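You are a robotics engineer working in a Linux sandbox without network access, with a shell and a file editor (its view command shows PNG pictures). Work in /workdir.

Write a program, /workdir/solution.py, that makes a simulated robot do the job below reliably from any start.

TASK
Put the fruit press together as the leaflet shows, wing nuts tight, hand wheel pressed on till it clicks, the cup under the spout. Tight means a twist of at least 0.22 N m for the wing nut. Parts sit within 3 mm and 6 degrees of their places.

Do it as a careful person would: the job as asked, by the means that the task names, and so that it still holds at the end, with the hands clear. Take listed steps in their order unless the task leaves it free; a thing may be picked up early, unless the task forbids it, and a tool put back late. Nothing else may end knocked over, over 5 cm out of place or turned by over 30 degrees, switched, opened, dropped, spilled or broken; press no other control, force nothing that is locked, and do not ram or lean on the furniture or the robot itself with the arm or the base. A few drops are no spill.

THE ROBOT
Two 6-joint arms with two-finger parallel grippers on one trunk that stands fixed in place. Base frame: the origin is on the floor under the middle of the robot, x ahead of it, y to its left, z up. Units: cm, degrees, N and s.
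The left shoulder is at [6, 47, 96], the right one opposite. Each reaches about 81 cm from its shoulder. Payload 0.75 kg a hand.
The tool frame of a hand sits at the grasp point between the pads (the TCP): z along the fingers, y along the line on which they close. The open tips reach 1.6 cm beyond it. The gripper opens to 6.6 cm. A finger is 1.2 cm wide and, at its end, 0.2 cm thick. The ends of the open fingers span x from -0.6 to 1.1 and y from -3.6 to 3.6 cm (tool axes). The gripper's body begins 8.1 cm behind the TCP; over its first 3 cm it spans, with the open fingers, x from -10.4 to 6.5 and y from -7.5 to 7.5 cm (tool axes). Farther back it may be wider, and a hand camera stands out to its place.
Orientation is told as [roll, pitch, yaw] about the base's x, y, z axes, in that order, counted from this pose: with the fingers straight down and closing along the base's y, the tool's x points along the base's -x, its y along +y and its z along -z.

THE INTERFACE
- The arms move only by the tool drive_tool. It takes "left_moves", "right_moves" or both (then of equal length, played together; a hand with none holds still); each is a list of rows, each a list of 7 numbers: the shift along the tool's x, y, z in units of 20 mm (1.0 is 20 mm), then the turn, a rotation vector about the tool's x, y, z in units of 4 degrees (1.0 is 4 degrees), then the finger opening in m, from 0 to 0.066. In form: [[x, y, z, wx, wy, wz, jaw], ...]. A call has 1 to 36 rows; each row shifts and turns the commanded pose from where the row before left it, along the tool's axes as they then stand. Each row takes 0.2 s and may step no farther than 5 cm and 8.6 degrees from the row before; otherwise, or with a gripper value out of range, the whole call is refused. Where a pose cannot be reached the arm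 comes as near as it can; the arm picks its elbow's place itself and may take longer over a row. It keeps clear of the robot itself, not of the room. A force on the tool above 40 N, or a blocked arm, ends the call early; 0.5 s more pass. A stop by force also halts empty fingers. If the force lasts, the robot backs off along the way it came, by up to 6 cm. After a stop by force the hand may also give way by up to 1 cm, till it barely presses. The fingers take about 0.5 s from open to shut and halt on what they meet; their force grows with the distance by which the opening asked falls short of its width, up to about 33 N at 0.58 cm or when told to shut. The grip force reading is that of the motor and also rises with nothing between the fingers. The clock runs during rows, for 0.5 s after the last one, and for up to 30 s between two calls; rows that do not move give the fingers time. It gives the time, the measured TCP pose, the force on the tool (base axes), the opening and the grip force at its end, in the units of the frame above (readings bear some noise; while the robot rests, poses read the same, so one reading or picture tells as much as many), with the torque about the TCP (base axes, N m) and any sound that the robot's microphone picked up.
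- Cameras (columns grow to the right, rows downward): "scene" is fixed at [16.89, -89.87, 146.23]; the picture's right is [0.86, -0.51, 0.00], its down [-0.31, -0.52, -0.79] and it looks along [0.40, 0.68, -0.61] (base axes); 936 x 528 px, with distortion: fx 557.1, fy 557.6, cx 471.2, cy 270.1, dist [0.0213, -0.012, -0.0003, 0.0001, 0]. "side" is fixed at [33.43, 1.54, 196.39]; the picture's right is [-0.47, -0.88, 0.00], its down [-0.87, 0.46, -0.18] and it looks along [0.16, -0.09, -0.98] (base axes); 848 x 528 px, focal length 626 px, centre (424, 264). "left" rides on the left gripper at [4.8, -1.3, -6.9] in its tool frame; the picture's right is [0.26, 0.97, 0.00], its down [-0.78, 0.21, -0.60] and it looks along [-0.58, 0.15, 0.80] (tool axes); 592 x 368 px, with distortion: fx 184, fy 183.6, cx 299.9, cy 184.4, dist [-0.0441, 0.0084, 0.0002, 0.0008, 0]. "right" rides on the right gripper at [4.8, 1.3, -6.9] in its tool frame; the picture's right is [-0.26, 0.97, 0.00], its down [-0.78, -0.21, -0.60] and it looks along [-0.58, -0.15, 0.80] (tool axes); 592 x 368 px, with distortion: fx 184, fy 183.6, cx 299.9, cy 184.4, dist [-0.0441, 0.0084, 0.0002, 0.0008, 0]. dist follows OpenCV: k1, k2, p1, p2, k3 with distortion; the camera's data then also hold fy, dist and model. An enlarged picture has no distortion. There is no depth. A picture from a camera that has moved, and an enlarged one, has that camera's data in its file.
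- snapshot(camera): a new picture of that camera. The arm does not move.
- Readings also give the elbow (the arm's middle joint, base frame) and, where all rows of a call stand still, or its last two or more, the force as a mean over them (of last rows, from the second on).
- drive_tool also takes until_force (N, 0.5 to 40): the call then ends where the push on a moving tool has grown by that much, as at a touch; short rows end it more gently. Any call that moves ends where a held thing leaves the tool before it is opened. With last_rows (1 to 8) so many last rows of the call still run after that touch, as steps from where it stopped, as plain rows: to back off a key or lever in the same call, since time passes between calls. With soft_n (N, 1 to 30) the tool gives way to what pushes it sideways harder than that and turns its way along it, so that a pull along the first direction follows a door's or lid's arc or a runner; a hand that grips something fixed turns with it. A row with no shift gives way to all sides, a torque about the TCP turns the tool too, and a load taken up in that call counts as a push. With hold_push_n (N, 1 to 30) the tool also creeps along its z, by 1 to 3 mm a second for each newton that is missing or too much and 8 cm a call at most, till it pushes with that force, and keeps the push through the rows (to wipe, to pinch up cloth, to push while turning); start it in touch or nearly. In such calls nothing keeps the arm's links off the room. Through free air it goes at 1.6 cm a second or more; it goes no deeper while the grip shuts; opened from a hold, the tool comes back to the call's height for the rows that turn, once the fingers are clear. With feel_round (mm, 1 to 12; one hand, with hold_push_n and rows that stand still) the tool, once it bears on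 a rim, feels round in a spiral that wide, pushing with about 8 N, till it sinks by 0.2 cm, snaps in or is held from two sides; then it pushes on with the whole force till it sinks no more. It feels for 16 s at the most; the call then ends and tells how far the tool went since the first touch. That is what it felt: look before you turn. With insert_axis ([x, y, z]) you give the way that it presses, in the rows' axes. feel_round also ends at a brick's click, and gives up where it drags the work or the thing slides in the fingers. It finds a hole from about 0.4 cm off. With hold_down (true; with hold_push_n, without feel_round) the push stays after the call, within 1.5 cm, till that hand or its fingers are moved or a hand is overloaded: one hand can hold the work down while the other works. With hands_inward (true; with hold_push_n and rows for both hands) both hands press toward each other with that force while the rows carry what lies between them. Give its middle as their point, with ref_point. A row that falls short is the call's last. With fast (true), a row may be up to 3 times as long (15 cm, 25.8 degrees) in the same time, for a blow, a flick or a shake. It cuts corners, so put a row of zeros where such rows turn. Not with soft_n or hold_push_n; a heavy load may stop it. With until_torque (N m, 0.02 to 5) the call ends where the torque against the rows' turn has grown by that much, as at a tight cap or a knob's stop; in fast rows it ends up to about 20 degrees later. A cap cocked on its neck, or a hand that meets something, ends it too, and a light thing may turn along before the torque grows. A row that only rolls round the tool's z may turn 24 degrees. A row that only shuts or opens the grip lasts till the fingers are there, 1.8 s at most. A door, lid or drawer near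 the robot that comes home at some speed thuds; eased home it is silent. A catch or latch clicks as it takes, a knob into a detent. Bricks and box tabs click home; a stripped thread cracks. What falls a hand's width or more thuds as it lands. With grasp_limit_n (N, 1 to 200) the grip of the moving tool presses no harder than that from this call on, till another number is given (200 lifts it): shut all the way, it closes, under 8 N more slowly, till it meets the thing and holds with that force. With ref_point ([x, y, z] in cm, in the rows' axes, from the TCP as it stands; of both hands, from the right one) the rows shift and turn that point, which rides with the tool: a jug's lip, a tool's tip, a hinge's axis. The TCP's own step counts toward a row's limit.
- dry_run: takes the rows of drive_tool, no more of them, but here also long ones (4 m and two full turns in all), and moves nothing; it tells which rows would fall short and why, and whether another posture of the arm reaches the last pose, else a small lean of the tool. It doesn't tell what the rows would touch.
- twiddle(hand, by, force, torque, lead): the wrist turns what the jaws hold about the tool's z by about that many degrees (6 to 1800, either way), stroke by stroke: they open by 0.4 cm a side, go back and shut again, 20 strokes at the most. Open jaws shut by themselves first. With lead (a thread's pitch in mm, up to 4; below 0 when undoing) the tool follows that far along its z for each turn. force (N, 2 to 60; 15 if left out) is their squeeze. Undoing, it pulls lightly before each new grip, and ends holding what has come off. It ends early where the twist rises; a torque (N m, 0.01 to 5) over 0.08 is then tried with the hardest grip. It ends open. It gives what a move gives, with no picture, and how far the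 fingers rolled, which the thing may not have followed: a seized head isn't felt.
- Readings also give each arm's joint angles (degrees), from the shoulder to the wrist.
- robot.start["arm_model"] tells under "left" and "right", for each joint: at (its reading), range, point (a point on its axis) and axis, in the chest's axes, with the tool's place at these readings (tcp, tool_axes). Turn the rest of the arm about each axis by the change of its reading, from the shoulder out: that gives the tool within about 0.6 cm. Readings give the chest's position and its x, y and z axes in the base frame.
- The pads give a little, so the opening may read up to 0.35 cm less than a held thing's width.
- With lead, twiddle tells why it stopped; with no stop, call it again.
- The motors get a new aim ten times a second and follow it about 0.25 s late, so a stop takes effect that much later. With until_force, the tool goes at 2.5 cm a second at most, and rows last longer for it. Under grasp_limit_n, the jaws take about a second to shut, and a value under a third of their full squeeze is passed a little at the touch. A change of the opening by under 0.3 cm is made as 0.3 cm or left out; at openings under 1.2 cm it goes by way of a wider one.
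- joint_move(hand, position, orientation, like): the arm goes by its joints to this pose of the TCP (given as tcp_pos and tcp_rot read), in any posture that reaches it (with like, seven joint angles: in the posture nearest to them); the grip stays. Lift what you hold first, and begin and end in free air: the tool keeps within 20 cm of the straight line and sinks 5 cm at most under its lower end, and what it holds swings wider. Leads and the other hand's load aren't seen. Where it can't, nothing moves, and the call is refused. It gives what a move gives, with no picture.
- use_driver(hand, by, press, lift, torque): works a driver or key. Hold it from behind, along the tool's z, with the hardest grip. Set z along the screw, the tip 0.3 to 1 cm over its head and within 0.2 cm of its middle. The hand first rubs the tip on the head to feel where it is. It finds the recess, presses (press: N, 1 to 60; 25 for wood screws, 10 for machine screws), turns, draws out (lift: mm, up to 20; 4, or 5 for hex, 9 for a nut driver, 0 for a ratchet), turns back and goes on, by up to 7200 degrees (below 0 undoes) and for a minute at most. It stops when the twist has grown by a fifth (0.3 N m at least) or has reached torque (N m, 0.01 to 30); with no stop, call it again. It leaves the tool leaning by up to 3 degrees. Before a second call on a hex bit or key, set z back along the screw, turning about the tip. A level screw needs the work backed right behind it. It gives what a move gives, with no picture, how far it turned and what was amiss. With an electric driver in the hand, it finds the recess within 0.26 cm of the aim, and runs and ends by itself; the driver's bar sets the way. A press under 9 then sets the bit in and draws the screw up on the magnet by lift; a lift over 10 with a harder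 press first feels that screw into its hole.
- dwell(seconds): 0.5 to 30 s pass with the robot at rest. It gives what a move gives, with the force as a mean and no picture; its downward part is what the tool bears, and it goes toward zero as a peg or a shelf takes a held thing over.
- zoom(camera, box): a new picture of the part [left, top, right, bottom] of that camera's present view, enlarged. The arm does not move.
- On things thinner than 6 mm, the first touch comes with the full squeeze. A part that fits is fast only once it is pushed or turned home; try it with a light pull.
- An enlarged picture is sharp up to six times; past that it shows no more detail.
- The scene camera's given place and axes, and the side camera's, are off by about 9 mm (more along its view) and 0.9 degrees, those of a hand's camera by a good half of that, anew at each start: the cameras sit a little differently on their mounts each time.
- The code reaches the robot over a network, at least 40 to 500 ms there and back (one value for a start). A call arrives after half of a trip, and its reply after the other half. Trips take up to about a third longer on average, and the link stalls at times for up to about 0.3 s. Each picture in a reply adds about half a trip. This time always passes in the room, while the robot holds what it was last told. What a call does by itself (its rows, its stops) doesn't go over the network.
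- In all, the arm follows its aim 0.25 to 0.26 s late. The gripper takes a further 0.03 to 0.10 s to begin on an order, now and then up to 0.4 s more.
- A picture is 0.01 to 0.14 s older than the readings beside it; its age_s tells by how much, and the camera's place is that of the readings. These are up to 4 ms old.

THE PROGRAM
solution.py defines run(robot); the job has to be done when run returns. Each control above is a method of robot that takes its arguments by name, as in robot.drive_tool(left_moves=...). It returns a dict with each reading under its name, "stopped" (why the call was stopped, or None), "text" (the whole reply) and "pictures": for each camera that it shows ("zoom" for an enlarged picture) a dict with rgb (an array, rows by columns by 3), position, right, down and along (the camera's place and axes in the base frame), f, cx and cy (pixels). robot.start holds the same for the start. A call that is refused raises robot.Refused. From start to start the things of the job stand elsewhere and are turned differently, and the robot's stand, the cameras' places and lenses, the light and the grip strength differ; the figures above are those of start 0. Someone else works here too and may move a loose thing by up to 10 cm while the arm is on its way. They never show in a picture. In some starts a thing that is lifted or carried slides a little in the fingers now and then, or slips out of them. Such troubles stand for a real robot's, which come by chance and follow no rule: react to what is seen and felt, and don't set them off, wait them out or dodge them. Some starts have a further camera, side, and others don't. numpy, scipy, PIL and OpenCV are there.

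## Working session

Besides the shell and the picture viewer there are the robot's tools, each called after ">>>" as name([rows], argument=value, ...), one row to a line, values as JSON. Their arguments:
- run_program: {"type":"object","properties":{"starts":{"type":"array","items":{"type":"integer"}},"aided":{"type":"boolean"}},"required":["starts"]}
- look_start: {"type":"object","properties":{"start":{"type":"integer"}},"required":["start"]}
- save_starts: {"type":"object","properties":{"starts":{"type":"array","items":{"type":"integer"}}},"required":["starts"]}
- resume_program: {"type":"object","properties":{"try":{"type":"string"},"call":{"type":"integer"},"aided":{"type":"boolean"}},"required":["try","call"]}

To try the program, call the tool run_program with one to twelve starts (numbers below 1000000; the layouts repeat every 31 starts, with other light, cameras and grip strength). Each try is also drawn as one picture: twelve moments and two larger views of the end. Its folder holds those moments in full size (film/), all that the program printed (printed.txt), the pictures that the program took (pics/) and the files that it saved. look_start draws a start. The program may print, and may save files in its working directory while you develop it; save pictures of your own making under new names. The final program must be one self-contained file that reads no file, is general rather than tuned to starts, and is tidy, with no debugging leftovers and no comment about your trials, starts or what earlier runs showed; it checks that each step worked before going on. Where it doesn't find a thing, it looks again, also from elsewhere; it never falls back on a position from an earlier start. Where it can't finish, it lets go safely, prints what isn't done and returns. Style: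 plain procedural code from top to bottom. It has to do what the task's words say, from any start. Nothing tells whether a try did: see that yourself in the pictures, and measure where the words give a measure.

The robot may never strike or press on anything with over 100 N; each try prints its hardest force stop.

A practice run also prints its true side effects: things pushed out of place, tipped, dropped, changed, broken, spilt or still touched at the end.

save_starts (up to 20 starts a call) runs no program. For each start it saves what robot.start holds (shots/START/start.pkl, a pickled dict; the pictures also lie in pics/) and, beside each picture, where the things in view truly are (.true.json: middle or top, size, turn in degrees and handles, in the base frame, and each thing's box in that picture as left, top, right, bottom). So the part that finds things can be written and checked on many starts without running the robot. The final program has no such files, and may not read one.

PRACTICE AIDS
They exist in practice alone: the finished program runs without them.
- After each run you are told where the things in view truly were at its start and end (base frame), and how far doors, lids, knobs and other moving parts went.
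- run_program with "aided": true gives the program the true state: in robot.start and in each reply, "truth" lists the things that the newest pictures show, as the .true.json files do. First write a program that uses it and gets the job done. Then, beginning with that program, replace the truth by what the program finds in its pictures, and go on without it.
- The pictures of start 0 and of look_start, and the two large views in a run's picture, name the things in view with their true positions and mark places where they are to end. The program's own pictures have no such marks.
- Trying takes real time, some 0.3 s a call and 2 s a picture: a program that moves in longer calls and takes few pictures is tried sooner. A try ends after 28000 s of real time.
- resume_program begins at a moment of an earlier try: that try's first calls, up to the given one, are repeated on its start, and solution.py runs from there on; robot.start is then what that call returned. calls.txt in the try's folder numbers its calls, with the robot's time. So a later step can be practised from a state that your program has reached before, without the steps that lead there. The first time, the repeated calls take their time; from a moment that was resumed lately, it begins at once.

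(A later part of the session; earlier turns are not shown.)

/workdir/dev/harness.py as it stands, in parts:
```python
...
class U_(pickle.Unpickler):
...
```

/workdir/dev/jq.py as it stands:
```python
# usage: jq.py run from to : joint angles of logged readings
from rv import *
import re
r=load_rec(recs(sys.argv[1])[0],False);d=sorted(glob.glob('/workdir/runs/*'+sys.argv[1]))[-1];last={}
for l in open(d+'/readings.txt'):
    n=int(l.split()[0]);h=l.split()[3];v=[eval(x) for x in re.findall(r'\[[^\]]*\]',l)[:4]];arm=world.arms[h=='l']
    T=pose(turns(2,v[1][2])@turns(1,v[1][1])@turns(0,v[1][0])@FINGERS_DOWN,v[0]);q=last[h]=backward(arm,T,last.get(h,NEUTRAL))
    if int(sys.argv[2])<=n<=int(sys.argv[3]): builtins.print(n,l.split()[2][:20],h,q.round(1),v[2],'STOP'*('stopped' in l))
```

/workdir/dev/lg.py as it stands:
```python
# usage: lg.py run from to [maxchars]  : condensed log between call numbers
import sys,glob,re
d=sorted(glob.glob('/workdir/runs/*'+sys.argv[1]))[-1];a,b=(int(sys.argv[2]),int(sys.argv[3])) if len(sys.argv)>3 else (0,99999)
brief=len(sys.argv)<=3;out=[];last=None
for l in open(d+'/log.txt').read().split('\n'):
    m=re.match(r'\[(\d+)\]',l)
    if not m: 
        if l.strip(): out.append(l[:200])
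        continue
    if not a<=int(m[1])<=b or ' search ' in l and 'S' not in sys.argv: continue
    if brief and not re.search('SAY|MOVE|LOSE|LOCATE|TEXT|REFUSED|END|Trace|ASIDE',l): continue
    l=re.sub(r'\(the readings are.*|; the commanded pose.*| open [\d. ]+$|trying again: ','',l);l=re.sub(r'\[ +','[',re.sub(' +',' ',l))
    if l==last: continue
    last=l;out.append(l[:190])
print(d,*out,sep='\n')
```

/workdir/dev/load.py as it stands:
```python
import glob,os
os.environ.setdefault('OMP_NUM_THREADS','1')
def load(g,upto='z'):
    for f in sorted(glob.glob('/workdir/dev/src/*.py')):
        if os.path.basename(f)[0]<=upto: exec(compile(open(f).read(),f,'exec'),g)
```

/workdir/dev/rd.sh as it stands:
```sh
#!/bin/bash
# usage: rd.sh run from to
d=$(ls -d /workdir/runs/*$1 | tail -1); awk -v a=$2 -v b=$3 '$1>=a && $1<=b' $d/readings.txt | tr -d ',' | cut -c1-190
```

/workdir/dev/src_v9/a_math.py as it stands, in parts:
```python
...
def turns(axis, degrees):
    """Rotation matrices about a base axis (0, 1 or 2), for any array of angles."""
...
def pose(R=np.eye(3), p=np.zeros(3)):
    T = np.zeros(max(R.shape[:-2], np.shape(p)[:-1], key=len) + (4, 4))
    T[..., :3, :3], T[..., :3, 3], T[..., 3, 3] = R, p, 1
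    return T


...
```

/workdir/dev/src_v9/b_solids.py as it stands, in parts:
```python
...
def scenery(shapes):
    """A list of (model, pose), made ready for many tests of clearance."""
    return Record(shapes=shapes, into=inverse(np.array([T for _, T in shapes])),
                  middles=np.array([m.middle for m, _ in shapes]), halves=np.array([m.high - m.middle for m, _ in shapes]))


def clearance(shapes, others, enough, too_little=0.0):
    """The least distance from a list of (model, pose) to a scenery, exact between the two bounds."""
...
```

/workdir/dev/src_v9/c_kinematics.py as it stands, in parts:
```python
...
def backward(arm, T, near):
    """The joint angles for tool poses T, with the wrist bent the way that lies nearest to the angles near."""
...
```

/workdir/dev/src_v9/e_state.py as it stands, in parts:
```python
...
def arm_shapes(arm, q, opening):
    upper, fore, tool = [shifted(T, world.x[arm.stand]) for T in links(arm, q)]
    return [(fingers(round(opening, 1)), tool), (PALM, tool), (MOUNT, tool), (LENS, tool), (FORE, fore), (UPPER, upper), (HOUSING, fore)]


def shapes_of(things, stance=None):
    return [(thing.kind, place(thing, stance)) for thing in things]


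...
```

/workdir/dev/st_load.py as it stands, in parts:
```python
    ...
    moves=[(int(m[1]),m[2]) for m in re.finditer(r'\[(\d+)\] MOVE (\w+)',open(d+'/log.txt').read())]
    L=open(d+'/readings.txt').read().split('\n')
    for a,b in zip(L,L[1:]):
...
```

```bash
cd /workdir/dev; for s in 186 155 224 181 168 171; do python lg.py 053_start$s | cut -c1-170; done; cat src/c_kinematics.py
```

```text
/workdir/runs/053_start186
[52] MOVE stave right 24 cost 3.1 [56.4 -29.12] relay [69.44 -13.53] askew [0.7 45.9] gc 0.5
[74] RAKE MOVE
[76] LOSE nut [70.91 -23.11 74.84]
[76] PUT ASIDE
[108] LOCATE nut True [70.85 -22.48 74.86]
[108] MOVE stave right 24 cost 1.3 [56.04 -29.06] relay [72.67 -18.73] askew [0. 30.] gc 0.5
[127] RAKE MOVE
[129] LOSE nut [69.3 -28.28 74.86]
[129] PUT ASIDE
[158] LOCATE nut True [69.35 -27.22 74.84]
[158] MOVE stave right 0w cost 0.7 [55.94 -29.1 ] relay [73.55 -25.9 ] askew [0. 30.] gc 0.5
[179] RAKE MOVE
[181] LOSE nut [63.55 -28.77 74.84]
[181] PUT ASIDE
[229] LOCATE nut True [64.35 -25.69 74.85]
[229] MOVE stave right 0 cost 0.4 [55.56 -29.19] relay [66.04 -23.23] askew [0. 30.] gc 0.0
[248] RAKE MOVE
[250] LOSE nut [62.79 -31.49 74.85]
[250] PUT ASIDE
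[299] LOCATE nut True [62.87 -31.46 74.82]
[299] MOVE nut right 118w^ cost 14.2 [62.87 -31.46] relay [44.2 -19.55] askew [0. 90.] gc 0.6
[305] TEXT drive_tool stopped in row 17 (right hand): the arm was blocked (hand on something outside)
[305] SAY the arm met something on its way
[307] MOVE nut right 125w cost 16.0 [62.86 -31.47] relay [46.2 7.55] askew [0. 90.] gc 0.8
[308] TEXT drive_tool None the right wrist leant on something, up to 10 N
[309] TEXT drive_tool stopped in row 3 (right hand): the arm was blocked
[309] SAY the arm met something on its way
[311] MOVE nut right 118w cost 20.8 [62.86 -31.47] relay [42.1 -2.16] askew [0. 90.] gc 0.6
[319] TEXT drive_tool None the right wrist leant on something, up to 7 N
[320] TEXT drive_tool None the right wrist leant on something, up to 20 N
[322] TEXT drive_tool None the right wrist leant on something, up to 12 N
[329] TEXT drive_tool None the right wrist leant on something, up to 7 N
[330] TEXT drive_tool None the right wrist leant on something, up to 10 N
[330] LOSE nut [62.86 -31.47 74.82]
[330] SAY the fingers missed the nut
[336] LOCATE nut True [64.26 -31.55 75.26]
[336] MOVE nut right 129w cost 17.9 [64.26 -31.55] relay [42.1 -2.16] askew [0. 90.] gc 0.2
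[368] MOVE strainer left 0 cost 7.9 [41.41 36.34] relay [38.97 14. ] askew [0. 0.] gc 0.0
[397] MOVE strainer right 33 cost 3.9 [38.9 14.02] direct askew [0. 0.1] gc 0.7
[435] MOVE stave right 66w cost 3.7 [54.86 -29.3 ] direct askew [0. 0.1] gc 2.0
[470] MOVE stave right 82w cost 3.5 [56.43 -34.32] direct askew [0. 0.1] gc 2.3
[508] MOVE stave right 66w cost 10.8 [56.49 -44.72] direct askew [7. 11.9] gc 2.7
[547] MOVE stave right 24 cost 9.8 [56.46 -39.52] direct askew [4.5 8. ] gc 0.5
[582] END real 1848 cpu 267
/workdir/runs/053_start155
[48] MOVE stave right 24 cost 3.0 [56.22 -29.91] relay [69.26 -14.31] askew [0.7 45.9] gc 0.5
[67] RAKE MOVE
[69] LOSE nut [70.74 -23.91 74.84]
[69] PUT ASIDE
[104] LOCATE nut True [70.65 -23.09 74.85]
[104] MOVE stave right 24 cost 1.3 [56. -29.98] relay [72.51 -19.41] askew [0. 30.] gc 0.5
[124] RAKE MOVE
[126] LOSE nut [69.1 -28.89 74.85]
[126] PUT ASIDE
[155] LOCATE nut True [69.4 -27.8 74.85]
[155] MOVE nut right 135w cost 13.0 [69.4 -27.8] relay [43.88 -36.16] askew [0. 90.] gc 1.0
[187] MOVE strainer left 12 cost 5.5 [41.55 35.81] relay [40.75 -4. ] askew [0. 0.] gc 0.3
[218] MOVE strainer right 24 cost 0.9 [40.89 -4.26] direct askew [0. 0.] gc 0.5
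[251] MOVE stave right 66w cost 3.5 [56.17 -45.51] direct askew [0. 0.] gc 2.0
[291] MOVE stave right 82w cost 3.5 [55.82 -29.86] direct askew [0. 0.] gc 2.3
[328] MOVE stave right 66w cost 10.9 [56.19 -40.31] direct askew [7. 12.] gc 2.7
[369] MOVE stave right 24 cost 9.3 [56.2 -35.11] direct askew [4.5 8. ] gc 0.5
[402] END real 1307 cpu 185
/workdir/runs/053_start224
[57] MOVE strainer left 50 cost 2.4 [49.61 54.86] direct askew [0. 0.] gc 1.1
[97] MOVE stave left 66w cost 20.3 [60.1 49.17] direct askew [7.5 8.5] gc 8.5
[193] SAY the stave did not go in
[193] PUT ASIDE
[195] TEXT drive_tool None left hand out of reach, approached as far as the arm can: row 15 (row 15: the arm can't take that pose from this posture; short by 1.8 cm and 5
[216] MOVE stave left 74w cost 22.8 [60.04 49.12] direct askew [7.5 3.9] gc 8.6
[256] MOVE stave left 50 cost 12.3 [60.27 43.97] direct askew [7. 11.9] gc 2.1
[353] SAY the stave did not go in
[353] PUT ASIDE
[375] MOVE stave left 50 cost 13.7 [59.8 43.88] direct askew [7. 11.9] gc 3.6
[416] MOVE stave left 82w cost 11.9 [60.76 28.38] direct askew [0. 0.1] gc 8.8
[419] TEXT drive_tool None left hand out of reach, approached as far as the arm can: row 4 (row 4: the arm can't take that pose from this posture; short by 2.3 cm and 6.0
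[489] MOVE stave left 74w cost 11.3 [60.43 38.77] direct askew [7. 12.] gc 2.8
[529] END real 1446 cpu 136
/workdir/runs/053_start181
[51] MOVE strainer right 42 cost 1.3 [41.17 14.2 ] direct askew [0. 0.2] gc 0.9
[91] SAY the strainer sits askew
[93] MOVE strainer right 42 cost 1.5 [60.22 -4.14] direct askew [0. 0.1] gc 0.9
[116] MOVE stave right 58w cost 10.6 [53.4 -43.7] direct askew [1. 4.1] gc 8.3
[154] MOVE stave right 58w cost 2.8 [53.98 -38.53] direct askew [0. 0.1] gc 1.8
[189] MOVE stave right 74w cost 11.0 [54.56 -33.36] direct askew [7. 12.1] gc 2.8
[253] MOVE stave right 33 cost 10.6 [55.72 -23.03] direct askew [7. 12.1] gc 1.7
[294] END real 1045 cpu 156
/workdir/runs/053_start168
[87] PEER LOCATE sleeve True [66.99 -6.31 74.01]
[89] MOVE cup left 36 cost 20.4 [65.73 8.22] relay [39.42 -12. ] askew [0. 0.] gc 7.8
[117] MOVE sleeve right 45 cost 13.4 [67.1 -6.37] relay [39.51 12. ] askew [0. 0.] gc 5.0
[149] MOVE strainer left 42 cost 1.3 [43.08 50.49] direct askew [0. 0.1] gc 0.9
[156] LOSE strainer [43.08 50.49 74.01]
[156] SAY the strainer is not where it was
[162] LOCATE strainer True [38.71 42.02 74. ]
[162] MOVE strainer left 42 cost 1.3 [38.71 42.02] direct askew [0. 0.1] gc 0.9
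[200] MOVE stave left 58w cost 2.8 [50.41 39.02] direct askew [0. 0.1] gc 1.8
[251] MOVE stave right 50w cost 2.2 [47.54 -44.31] direct askew [0. 0.1] gc 1.6
[291] MOVE stave right 66w cost 11.4 [49.05 -34.02] direct askew [7. 11.9] gc 2.7
[333] MOVE stave right 33 cost 10.6 [48.29 -39.17] direct askew [7. 12.] gc 1.7
[370] END real 1255 cpu 204
/workdir/runs/053_start171
[51] MOVE strainer left 42 cost 1.3 [39.51 48. ] direct askew [0. 0.1] gc 0.9
[99] MOVE stave right 74w cost 2.4 [42.92 -29.75] direct askew [0. 0.1] gc 2.1
[140] MOVE stave right 33^ cost 8.3 [41.55 -24.73] direct askew [4.5 8. ] gc 0.7
[178] MOVE stave right 24^ cost 4.7 [40.17 -19.72] direct askew [1.4 0.1] gc 1.5
[228] MOVE stave left 0 cost 6.7 [47.3 23.42] relay [32.56 8. ] askew [0. 0.] gc 0.0
[259] MOVE nut left 118w cost 14.3 [43.87 5. ] relay [63.8 44.45] askew [0. 90.] gc 2.7
[263] SAY the nut has shifted
[265] MOVE nut left 125w cost 11.7 [43.91 5.06] relay [35.69 43.84] askew [0. 90.] gc 0.8
[296] MOVE stave right 12 cost 2.3 [32.49 8.05] direct askew [0. 0.1] gc 1.3
[334] END real 1277 cpu 256


# ---------------------------------------------------------------- arm kinematics

UPPER_ARM, FOREARM, HAND, BEND, STRETCHED = 30.585, 29.98, 19.96, 11.25, 60.2
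LOWEST = np.array([-172.0, -100, 28.0, -170, -100, -170])
HIGHEST = np.array([172.0, 68.8, 170, 170, 121, 170])
LEEWAY = np.array([1.0, 1, 3, 3, 3, 3])
END_STOPS = np.array([-173.0, -101, 20, -173, -103, -173]), np.array([173.0, 69.8, 173, 173, 124, 173])
LEAP = 4.0
STIFFNESS = np.array([43, 265, 227, 10.4, 37, 10.4])
FINGERS_DOWN = np.diag([-1.0, 1, -1])


def links(arm, q):
    """Poses of the upper arm (at the shoulder), the forearm (at the elbow) and the tool."""
    swing = turns(2, q[..., 0])
    upper = swing @ turns(1, q[..., 1] + BEND)
    elbow = arm.shoulder + upper[..., 2] * UPPER_ARM
    fore = swing @ turns(1, q[..., 1] + q[..., 2]) @ turns(2, q[..., 3])
    tool = fore @ turns(1, q[..., 4]) @ turns(2, q[..., 5])
    tcp = elbow + fore[..., 2] * FOREARM + tool[..., 2] * HAND
    return pose(upper, arm.shoulder), pose(fore, elbow), pose(tool, tcp)


def forward(arm, q):
    return links(arm, q)[2]


def backward(arm, T, near):
    """The joint angles for tool poses T, with the wrist bent the way that lies nearest to the angles near."""
    w = T[..., :3, 3] - T[..., :3, 2] * HAND - arm.shoulder
    d = np.clip(norm(w), 1.0, STRETCHED)
    swing = np.degrees(np.arctan2(w[..., 1], w[..., 0]))
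    drop = np.degrees(np.arccos(unit(w)[..., 2]))
    a = np.degrees(np.arccos(np.clip((UPPER_ARM ** 2 + d * d - FOREARM ** 2) / (2 * UPPER_ARM * d), -1, 1)))
    b = np.degrees(np.arccos(np.clip((FOREARM ** 2 + d * d - UPPER_ARM ** 2) / (2 * FOREARM * d), -1, 1)))
    W = np.swapaxes(turns(2, swing) @ turns(1, drop + b), -1, -2) @ T[..., :3, :3]
    both = [np.stack([swing, drop - a - BEND, a + b + BEND,
                      np.degrees(np.arctan2(s * W[..., 1, 2], s * W[..., 0, 2])),
                      s * np.degrees(np.arccos(np.clip(W[..., 2, 2], -1, 1))),
                      np.degrees(np.arctan2(s * W[..., 2, 1], -s * W[..., 2, 0]))], -1) for s in (1, -1)]
    return np.where((norm(both[0] - near) <= norm(both[1] - near))[..., None], *both)


def excess(arm, q):
    """By how many leeways true postures lie beyond the joints' working range."""
    q = q - world.x[arm.error]
    return np.maximum(np.max(np.maximum(LOWEST - q, q - HIGHEST) / LEEWAY, -1), 0)


def jacobian(arm, q):
    """How the tool is nudged by one degree of each joint."""
    upper, fore, tool = links(arm, q)
    wrist = tool[:3, 3] - tool[:3, 2] * HAND
    axes = np.array([Z, upper[:3, 1], upper[:3, 1], fore[:3, 2], fore[:3, 1], tool[:3, 2]])
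    pivots = np.array([arm.shoulder, arm.shoulder, fore[:3, 3], wrist, wrist, wrist])
    return np.hstack([np.radians(np.cross(axes, tool[:3, 3] - pivots)), axes]).T


def read_joints(arm, reply):
    """The motors' angles; the tool's reading has more digits and sharpens them."""
    q = np.array(reply[arm.name + '_joint angles'])[[0, 1, 3, 4, 5, 6]] * arm.mirror
    roll, pitch, yaw = reply[arm.name + '_tcp_rot']
    T = pose(turns(2, yaw) @ turns(1, pitch) @ turns(0, roll) @ FINGERS_DOWN, reply[arm.name + '_tcp_pos'])
    weight = np.array([6, 6, 6, 1, 1, 1])
    J = jacobian(arm, q) * weight[:, None]
    return q + np.linalg.solve(J.T @ J + np.eye(6), J.T @ (weight * gap(forward(arm, q), T)))
```

```bash
cd /workdir/dev; python lg.py 053_start186 296 340 | cut -c1-200; ./rd.sh 053_start186 299 332 | cut -c1-200; python jq.py 053_start186 304 310; ls ../runs/053_start186/pics | awk -F_ '$1>295 && $1<340' | head -30; ls ../runs/053_start186/film
```

```text
/workdir/runs/053_start186
[299] misfit left nut 127 q0.52 s5.2 [-0.04 0.05 -0.14 0.16 0.25 0. ]
[299] LOCATE nut True [62.87 -31.46 74.82]
[299] MOVE nut right 118w^ cost 14.2 [62.87 -31.46] relay [44.2 -19.55] askew [0. 90.] gc 0.6
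[304] nut pose [62.87 -31.47 74.82] lean 90 roll -20 yaw 48
[305] TEXT drive_tool stopped in row 17 (right hand): the arm was blocked (hand on something outside)
[305] SAY the arm met something on its way
[307] MOVE nut right 125w cost 16.0 [62.86 -31.47] relay [46.2 7.55] askew [0. 90.] gc 0.8
[308] TEXT drive_tool None the right wrist leant on something, up to 10 N
[309] TEXT drive_tool stopped in row 3 (right hand): the arm was blocked
[309] SAY the arm met something on its way
[311] MOVE nut right 118w cost 20.8 [62.86 -31.47] relay [42.1 -2.16] askew [0. 90.] gc 0.6
[318] nut pose [62.86 -31.47 74.82] lean 90 roll -20 yaw 48
[319] TEXT drive_tool None the right wrist leant on something, up to 7 N
[320] TEXT drive_tool None the right wrist leant on something, up to 20 N
[321] nut pose [62.86 -31.47 74.82] lean 90 roll -20 yaw 48
[322] TEXT drive_tool None the right wrist leant on something, up to 12 N
[329] TEXT drive_tool None the right wrist leant on something, up to 7 N
[330] TEXT drive_tool None the right wrist leant on something, up to 10 N
[330] LOSE nut [62.86 -31.47 74.82]
[330] SAY the fingers missed the nut
[336] LOCATE nut True [64.26 -31.55 75.26]
[336] MOVE nut right 129w cost 17.9 [64.26 -31.55] relay [42.1 -2.16] askew [0. 90.] gc 0.2
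300 609.3 sweep<travel<park<carry<install l [32.23 47.03 117.92] [0.4 -40.1 -0.6] F [3.3 -0.9 3.2] [-0.01 -0.09 0.06] 6.61 
301 610.8 set_jaws<grasp<carry<install<run r [54.31 -29.13 87.58] [2.8 1.8 93.2] F [-0.8 0.4 -0.5] [-0.02 -0.1 -0.01] 4.09 
302 615.9 sweep<travel<near<grasp<carry<install r [62.9 -35.97 82.84] [13.4 26.9 143.7] F [-5.6 -1.4 2.3] [-0.02 -0.07 0.04] 4.09 
303 617.1 rest<near<grasp<carry<install r [62.95 -35.77 82.79] [12.9 26.6 143.3] F [-6.2 -1.6 -0.1] [-0.04 -0.02 -0.04] 4.09 
305 621.8 glide<grasp<carry<install<run r [62.2 -31.16 80.1] [14.3 26.6 142.5] F [1.0 0.1 -0.3] [-0.1 0.0 -0.02] 4.09 stopped in row 17 (right hand): the arm was blocked (hand on something o
308 634.2 set_jaws<grasp<carry<install<run r [62.46 -31.11 80.57] [13.6 27.1 142.5] F [9.7 4.6 -3.9] [-0.09 0.1 -0.03] 4.09 
309 635.9 glide<travel<near<grasp<carry<install r [62.9 -31.17 81.29] [12.8 27.3 142.2] F [-0.1 0.6 0.6] [-0.03 -0.06 0.03] 4.09 stopped in row 3 (right hand): the arm was blocked; the comma
312 648.7 set_jaws<grasp<carry<install<run r [63.28 -30.98 82.01] [11.6 27.8 141.8] F [11.5 5.1 -2.7] [-0.02 0.09 -0.05] 4.09 
313 650.5 glide<travel<near<grasp<carry<install r [63.97 -32.53 84.31] [9.9 28.8 141.4] F [11.5 5.6 -1.6] [0.05 0.06 -0.09] 4.09 
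314 651.5 swing_to<travel<near<grasp<carry<install r [63.95 -32.56 84.31] [10.0 28.9 141.4] F [-6.1 -2.5 -0.3] [-0.06 -0.05 0.02] 4.09 
315 656.1 sweep<travel<near<grasp<carry<install r [62.12 -33.43 94.37] [-28.1 9.3 44.1] F [-3.8 -2.5 -2.4] [0.07 -0.01 0.1] 4.09 
316 660.6 sweep<travel<near<grasp<carry<install r [65.1 -32.56 82.03] [-14.0 -26.7 -35.7] F [-11.4 -5.5 1.9] [0.04 0.09 0.05] 4.09 
317 661.8 rest<near<grasp<carry<install r [65.08 -32.58 82.05] [-14.0 -26.6 -35.8] F [-7.7 -3.1 -0.4] [-0.03 -0.1 0.04] 4.09 
319 665.5 glide<grasp<carry<install<run r [62.64 -31.33 78.76] [-14.6 -26.7 -36.3] F [-10.1 -5.7 1.7] [0.09 -0.02 -0.01] 4.09 
320 668.2 run_up<settle<grasp<carry<install r [62.98 -31.3 78.72] [-14.0 -27.1 -36.2] F [-11.1 -4.8 1.7] [-0.08 0.17 -0.05] 4.09 
322 670.5 glide<grasp<carry<install<run r [63.33 -31.55 77.25] [-13.6 -27.2 -36.1] F [-7.6 -3.7 3.0] [0.02 0.1 0.02] 4.09 
323 673.1 run_up<settle<grasp<carry<install r [63.47 -31.96 76.32] [-13.9 -27.1 -36.1] F [-11.0 -4.0 2.0] [0.04 0.03 -0.14] 4.09 
324 675.8 run_up<settle<grasp<carry<install r [63.47 -32.22 76.32] [-14.2 -26.8 -36.0] F [-10.6 -3.8 2.2] [0.06 0.01 -0.13] 4.09 
325 676.8 glide<grasp<carry<install<run r [63.58 -32.21 76.3] [-14.1 -27.3 -36.0] F [-0.1 1.6 4.0] [0.09 -0.02 0.15] 4.06 
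326 678.0 grasp<carry<install<run<main r [63.57 -32.21 76.29] [-13.9 -27.4 -36.4] F [-7.5 -3.1 7.6] [0.13 -0.21 0.12] 4.09 
327 680.0 shut<grasp<carry<install<run r [63.64 -32.48 76.41] [-14.0 -27.6 -36.5] F [5.7 3.1 9.9] [-0.07 0.16 -0.04] 1.54 
328 681.5 set_jaws<grasp<carry<install<run r [63.65 -32.55 76.67] [-14.4 -27.4 -36.7] F [-9.8 -4.2 -0.2] [-0.02 -0.08 0.06] 4.12 
329 684.3 glide<run_back<grasp<carry<install r [62.22 -31.74 79.53] [-16.4 -26.3 -37.6] F [-2.1 -2.3 -4.7] [-0.02 -0.05 -0.07] 4.12 
330 685.5 rest<run_back<grasp<carry<install r [62.15 -31.78 79.42] [-16.5 -26.2 -37.5] F [3.9 1.2 -1.3] [-0.05 0.01 0.08] 4.12 
305 glide<grasp<carry<in r [  25.6   60.8   44.6  -30.7   78.  -106.1] [1.0, 0.1, -0.3] STOP
308 set_jaws<grasp<carry r [  25.5   60.3   44.8  -30.9   77.5 -106.1] [9.7, 4.6, -3.9] 
309 glide<travel<near<gr r [  25.3   60.2   43.6  -30.7   77.8 -106.7] [-0.1, 0.6, 0.6] STOP
296_zoom.json
296_zoom.png
297_zoom.json
297_zoom.png
298_zoom.json
298_zoom.png
307_zoom.json
307_zoom.png
308_zoom.json
308_zoom.png
309_zoom.json
309_zoom.png
313_zoom.json
313_zoom.png
316_zoom.json
316_zoom.png
326_zoom.json
326_zoom.png
327_zoom.json
327_zoom.png
328_zoom.json
328_zoom.png
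329_zoom.json
329_zoom.png
330_scene.json
330_scene.png
331_side.json
331_side.png
332_zoom.json
332_zoom.png
00_0s.png
01_67s.png
02_102s.png
03_173s.png
04_279s.png
05_380s.png
06_560s.png
07_671s.png
08_799s.png
09_957s.png
10_1042s.png
11_1185s.png
```

```bash
cd /workdir/runs/053_start186; python -c "
from PIL import Image
import json
ims=[Image.open('film/07_671s.png').convert('RGB')]+[Image.open(f'pics/{n}_zoom.png').convert('RGB') for n in (308,309,316)]
print([i.size for i in ims])
W=760
out=Image.new('RGB',(2*W,2*440))
for k,i in enumerate(ims):
    i=i.resize((W,int(i.size[1]*W/i.size[0])));out.paste(i,((k%2)*W,(k//2)*440))
out.save('/workdir/pics/tmp.jpg',quality=88)"; cat pics/308_zoom.json | head -c 300; grep -n "" calls.txt | sed -n 303,320p
```

```text
[(640, 400), (592, 373), (848, 528), (592, 373)]
{"position": [54.07, -33.67, 92.04], "right": [-0.9886, 0.1491, 0.0188], "down": [0.135, 0.8254, 0.5483], "along": [0.0663, 0.5445, -0.8361], "f": 422.3, "cx": 285.3, "cy": 289.4, "age_s": 0.03}303:303 617.1 s drive_tool
304:304 617.4 s zoom
305:305 621.8 s drive_tool
306:306 622.2 s snapshot
307:307 622.6 s snapshot
308:308 634.2 s drive_tool
309:309 635.9 s drive_tool
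310:310 636.2 s snapshot
311:311 636.7 s snapshot
312:312 648.7 s drive_tool
313:313 650.5 s drive_tool
314:314 651.5 s joint_move
315:315 656.1 s drive_tool
316:316 660.6 s drive_tool
317:317 661.8 s drive_tool
318:318 662.1 s zoom
319:319 665.5 s drive_tool
320:320 668.2 s drive_tool
```

View /workdir/pics/tmp.jpg

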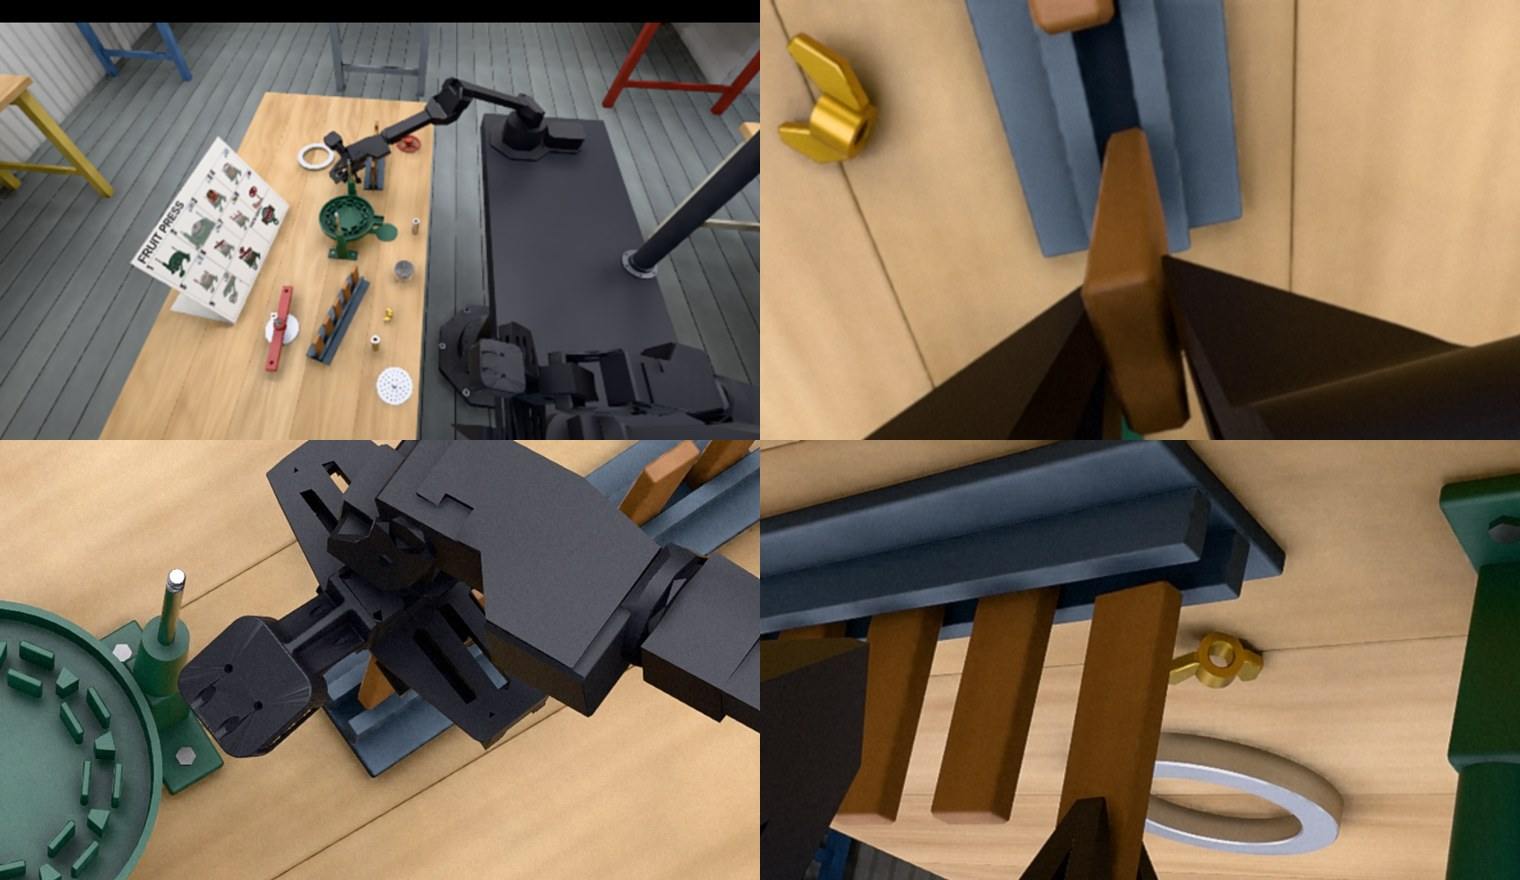

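```bash
cd /workdir/dev; ls ../runs/053_start186/rec | sort -n | awk -F_ '$1>290 && $1<340' | tr '\n' ' '; cat > t_cl.py <<'E'
# clearance by shape at a logged pose: t_cl.py run recfile hand x y z r p y opening
import sys,io
from harness import *
d='/workdir/runs/'+sys.argv[1]
R=U_(open(d+'/rec/'+sys.argv[2],'rb')).load();w,a=U_(io.BytesIO(R['state'])).load();vars(world).update(w)
arm=[a for a in world.arms if a.name[0]==sys.argv[3]][0]
for l in open(d+'/readings.txt'):
    n=int(l.split()[0])
    if int(sys.argv[4])<=n<=int(sys.argv[5]) and f' {sys.argv[3]} [' in l:
        import re
        v=[[float(x) for x in m.replace(',',' ').split()] for m in re.findall(r'\[([^\]]*)\]',l)[:2]]
        T=pose(turns(2,v[1][2])@turns(1,v[1][1])@turns(0,v[1][0])@FINGERS_DOWN,v[0])
        q=backward(arm,T,arm.q)+world.x[arm.error]+world.x[arm.slack]
        out=[]
        for name,sh in zip('fingers palm mount lens fore upper housing'.split(),arm_shapes(arm,q,4.1)):
            c=[(clearance([sh],scenery(shapes_of([t])),5),t.kind.name) for t in world.things if not t.hand]
            c=min(c);out.append(f'{name} {c[0]:.1f} {c[1]}' if c[0]<4 else '')
        s=arm_shapes(arm,q,4.1)
        print(n,q.round(),' | '.join(o for o in out if o),'self',round(clearance(s[2:4],scenery(s[4:5]),5),1))
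E
python t_cl.py 053_start186 303_look.pkl r 302 330
```

```text
296_find.pkl 303_look.pkl 317_look.pkl 320_look.pkl 335_find.pkl 302 [  21.   53.   54.  -32.   72. -110.] fingers 1.9 stave | mount 2.8 stave self 2.0
303 [  21.   54.   54.  -31.   72. -110.] fingers 1.9 stave | mount 2.7 stave self 2.0
305 [  26.   61.   44.  -31.   77. -106.] fingers 0.7 stave | palm 0.4 base | mount 1.8 base | fore 2.3 base self 2.0
308 [  26.   60.   45.  -31.   77. -106.] fingers 1.1 stave | palm 0.5 base | mount 1.7 base | fore 2.4 base self 2.0
309 [  25.   60.   43.  -31.   77. -107.] fingers 1.7 stave | palm 0.6 base | mount 1.6 base | fore 2.4 base self 2.0
312 [  25.   60.   43.  -31.   77. -107.] fingers 1.8 stave | palm 0.6 base | mount 1.5 base | fore 2.7 base self 2.0
313 [  24.   56.   46.  -31.   75. -108.] fingers 3.0 stave | palm 2.0 base | mount 2.6 base self 2.0
314 [  24.   56.   46.  -31.   75. -108.] fingers 3.0 stave | palm 2.0 base | mount 2.6 base self 2.0
315 [ 23.  48.  42. -30.  88. -23.]  self 2.0
316 [ 23.  66.  30. -30.  83.  65.] fingers 1.9 stave | palm 1.7 base | lens 1.7 base | fore 2.7 base | housing 3.4 base self 2.0
317 [ 23.  66.  30. -30.  83.  65.] fingers 2.0 stave | palm 1.7 base | lens 1.7 base | fore 2.8 base | housing 3.4 base self 2.0
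319 [ 25.  63.  43. -31.  76.  73.] fingers 0.5 stave | palm 0.0 base | mount 3.9 base | lens 1.1 stave | fore 1.7 base self 2.0
320 [ 25.  63.  43. -32.  76.  73.] fingers 0.7 stave | palm 0.0 base | mount 4.0 base | lens 1.4 stave | fore 1.7 base self 2.0
322 [ 25.  65.  42. -32.  74.  73.] fingers 0.5 nut | palm -0.2 base | lens 1.2 base | fore 1.2 base self 2.0
323 [ 24.  66.  42. -32.  74.  73.] fingers 0.1 nut | palm -0.3 base | lens 1.1 stave | fore 0.8 base | housing 3.8 base self 2.0
324 [ 24.  66.  42. -32.  74.  73.] fingers 0.2 nut | palm -0.2 base | lens 0.8 stave | fore 0.8 base | housing 3.8 base self 2.0
325 [ 24.  66.  42. -32.  73.  73.] fingers 0.2 nut | palm -0.2 base | lens 0.9 stave | fore 0.8 base | housing 3.8 base self 2.0
326 [ 24.  66.  42. -32.  73.  73.] fingers 0.2 nut | palm -0.2 base | lens 0.9 stave | fore 0.8 base | housing 3.8 base self 2.0
327 [ 24.  66.  42. -32.  73.  73.] fingers 0.2 nut | palm -0.1 base | lens 0.8 stave | fore 0.8 base | housing 3.8 base self 2.0
328 [ 24.  66.  41. -32.  75.  73.] fingers 0.2 nut | palm -0.2 base | lens 0.8 stave | fore 0.8 base | housing 3.7 base self 2.0
329 [ 25.  63.  41. -31.  80.  73.] fingers 0.4 stave | palm 0.0 base | lens 1.0 stave | fore 1.6 base self 2.0
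330 [ 25.  63.  41. -31.  80.  73.] fingers 0.3 stave | palm 0.0 base | lens 1.0 stave | fore 1.6 base self 2.0
```

```bash
cd /workdir/dev; python lg.py 053_start224 97 375 | grep -v misfit | cut -c1-150; python lg.py 053_start181 51 116 | cut -c1-150
```

```text
/workdir/runs/053_start224
[97] MOVE stave left 66w cost 20.3 [60.1 49.17] direct askew [7.5 8.5] gc 8.5
[108] held 2.69 [0.08 0.08 -0.13 -0.35 0.07 -0.14]
[114] seat look True left doubt [-0.08 -0.28 0.01] err[0.37 0.24 0.13] tilt 6/6
[120] seat look True scene left side doubt [-0. -0.03 -0. ] err[-0.2 -0.22 -0.04] tilt 6/4
[126] peck False [0.09 -0.02 -1.88]
[132] seat look True scene left side doubt [0. 0.02 0.01] err[0.05 0.05 0.04] tilt 8/8
[135] seat look True right doubt [-0.1 -0.08 0.06] err[0.25 0.21 -0.4 ] tilt 8/9
[138] seat look True right doubt [-0.01 -0.02 0.01] err[0.01 0.07 -0.08] tilt 8/8
[144] peck False [0.06 -0. -1.68]
[151] seat look True scene right left side doubt [0. 0.02 0. ] err[0.03 -0.03 -0.01] tilt 7/7
[160] peck False [-0.06 -0.09 -1.79]
[167] seat look True scene right left side doubt [0. 0.02 0. ] err[0.02 0.01 -0.02] tilt 7/7
[170] seat look True right doubt [-0. -0.01 0. ] err[0.04 0. -0.04] tilt 7/7
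[176] peck False [0.14 0.07 -1.8 ]
[184] seat look True scene right left side doubt [0.01 0.01 -0. ] err[0.04 -0. 0.04] tilt 7/7
[192] peck False [0.12 0.05 -1.78]
[193] SAY the stave did not go in
[193] PUT ASIDE
[195] TEXT drive_tool None left hand out of reach, approached as far as the arm can: row 15 (row 15: the arm can't take that pose from this posture; s
[199] seat look True left doubt [-0.11 0.22 -0.08] err[-0.08 -0.01 -0.03] tilt 2/2
[205] seat look True left side doubt [0.01 0.02 -0.02] err[-0.05 0.05 0.11] tilt 0/0
[208] peck True [0.2 -0.15 -1.19]
[210] lower True [-0.02 0.06 -0.07] [-6.7, -0.4, 6.7]
[216] MOVE stave left 74w cost 22.8 [60.04 49.12] direct askew [7.5 3.9] gc 8.6
[228] held 2.75 [-0.01 0.07 -0.04 -0.45 0.15 -0.23]
[234] seat look True left doubt [-0.08 -0.26 0.01] err[0.23 0.27 0.1 ] tilt 4/4
[240] seat look True scene left side doubt [-0.01 -0.02 -0. ] err[0.08 0.04 0.09] tilt 3/3
[244] peck True [-0.11 -0.04 -1.67]
[246] lower True [-0.11 0.18 -0.16] [-5.3, 4.7, 3.0]
[254] inspect stave [5.34 1.78 5.55] lean 0.7 err[-0.01 0.07 -0.05] tilt 0/1
[254] == CHECKPOINT 4 install real 901 cpu 98 mem 370
[256] MOVE stave left 50 cost 12.3 [60.27 43.97] direct askew [7. 11.9] gc 2.1
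[266] held 0.9 [0.14 0.05 0.08 -0.01 -0.2 -0.35]
[272] seat look True left doubt [-0.04 0.02 -0.01] err[-0.16 -0.18 0.01] tilt 11/12
[278] seat look True scene left side doubt [-0.02 0.02 0. ] err[-0. -0.21 -0.07] tilt 11/12
[280] peck True [-0.18 -0.05 -0.61]
[284] lower False [-0.72 0.38 -0.64] [-4.8, 2.6, 10.7]
[290] seat look True scene left side doubt [-0.02 0.02 0. ] err[0.07 -0.17 -0.14] tilt 11/12
[293] seat look True right doubt [-0. 0.01 -0.01] err[-0. -0.17 -0.12] tilt 11/12
[301] peck False [-0.14 0.08 -0.82]
[310] seat look True scene right left side doubt [0. -0.02 -0. ] err[0.08 -0.06 0.07] tilt 10/12
[316] peck False [0.04 0.05 -0.84]
[324] seat look True scene right left side doubt [-0. 0.02 0. ] err[0. -0.07 0.07] tilt 11/12
[327] seat look True right doubt [0. 0.01 -0. ] err[-0.01 -0.08 0.01] tilt 11/12
[337] peck False [-0.03 -0.13 -0.81]
[345] seat look True scene right left side doubt [0. -0.01 -0. ] err[-0. -0.08 0.02] tilt 11/12
[352] peck False [0.1 -0.07 -0.9 ]
[353] SAY the stave did not go in
[353] PUT ASIDE
[357] seat look True left doubt [0.01 -0.11 -0. ] err[-0.1 -0.22 0.11] tilt 2/2
[364] seat look True right left side doubt [0. 0.04 -0. ] err[-0.16 -0.31 0.11] tilt 2/1
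[367] peck True [0.27 0.05 -0.95]
[369] lower True [-0.09 -0.05 -0.05] [-1.7, 1.8, 6.5]
[375] MOVE stave left 50 cost 13.7 [59.8 43.88] direct askew [7. 11.9] gc 3.6
/workdir/runs/053_start181
[51] MOVE strainer right 42 cost 1.3 [41.17 14.2 ] direct askew [0. 0.2] gc 0.9
[61] held 1.49 [0.08 0.03 0.05 -0. -0.04 0.08]
[66] seat look True right doubt [-0.02 0. 0. ] err[-0.1 -0.03 0.16] tilt 0/1
[72] seat look True scene right side doubt [-0.01 -0. 0. ] err[0.01 -0. 0.1 ] tilt 0/1
[75] peck True [-0. 0.05 -1.47]
[77] lower True [-0.23 0.05 -0.22] [-3.5, -1.6, 4.8]
[85] inspect strainer [0.18 -0.01 5.83] lean 0.5 err[-0.01 -0. 0.23] tilt 0/1
[91] misfit left strainer 47 q0.26 s0.7 [-0.01 -0. 0. -0.01 -0. 0.12]
[91] inspect strainer [0.18 -0.02 5.84] lean 0.5 err[-0. -0.01 0.24] tilt 0/1
[91] SAY the strainer sits askew
[93] MOVE strainer right 42 cost 1.5 [60.22 -4.14] direct askew [0. 0.1] gc 0.9
[104] held 1.49 [0.07 -0.16 0.06 0.31 0.04 0.1 ]
[106] lower True [-0.3 -0.2 -0.3] [-9.7, -8.8, 5.7]
[114] misfit right strainer 175 q0.41 s1.9 [-0.02 -0.07 0.1 -0.16 -0.06 0.73]
[114] misfit left strainer 51 q0.40 s1.3 [-0.01 -0.03 0.07 -0.16 -0.19 0.54]
[114] inspect strainer [0.18 0.07 5.69] lean 2.1 err[-0.04 -0.08 0.09] tilt 0/2
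[114] == CHECKPOINT 2 install real 513 cpu 75 mem 336
[114] == CHECKPOINT 3 pocket_order real 549 cpu 106 mem 336
[116] MOVE stave right 58w cost 10.6 [53.4 -43.7] direct askew [1. 4.1] gc 8.3
```

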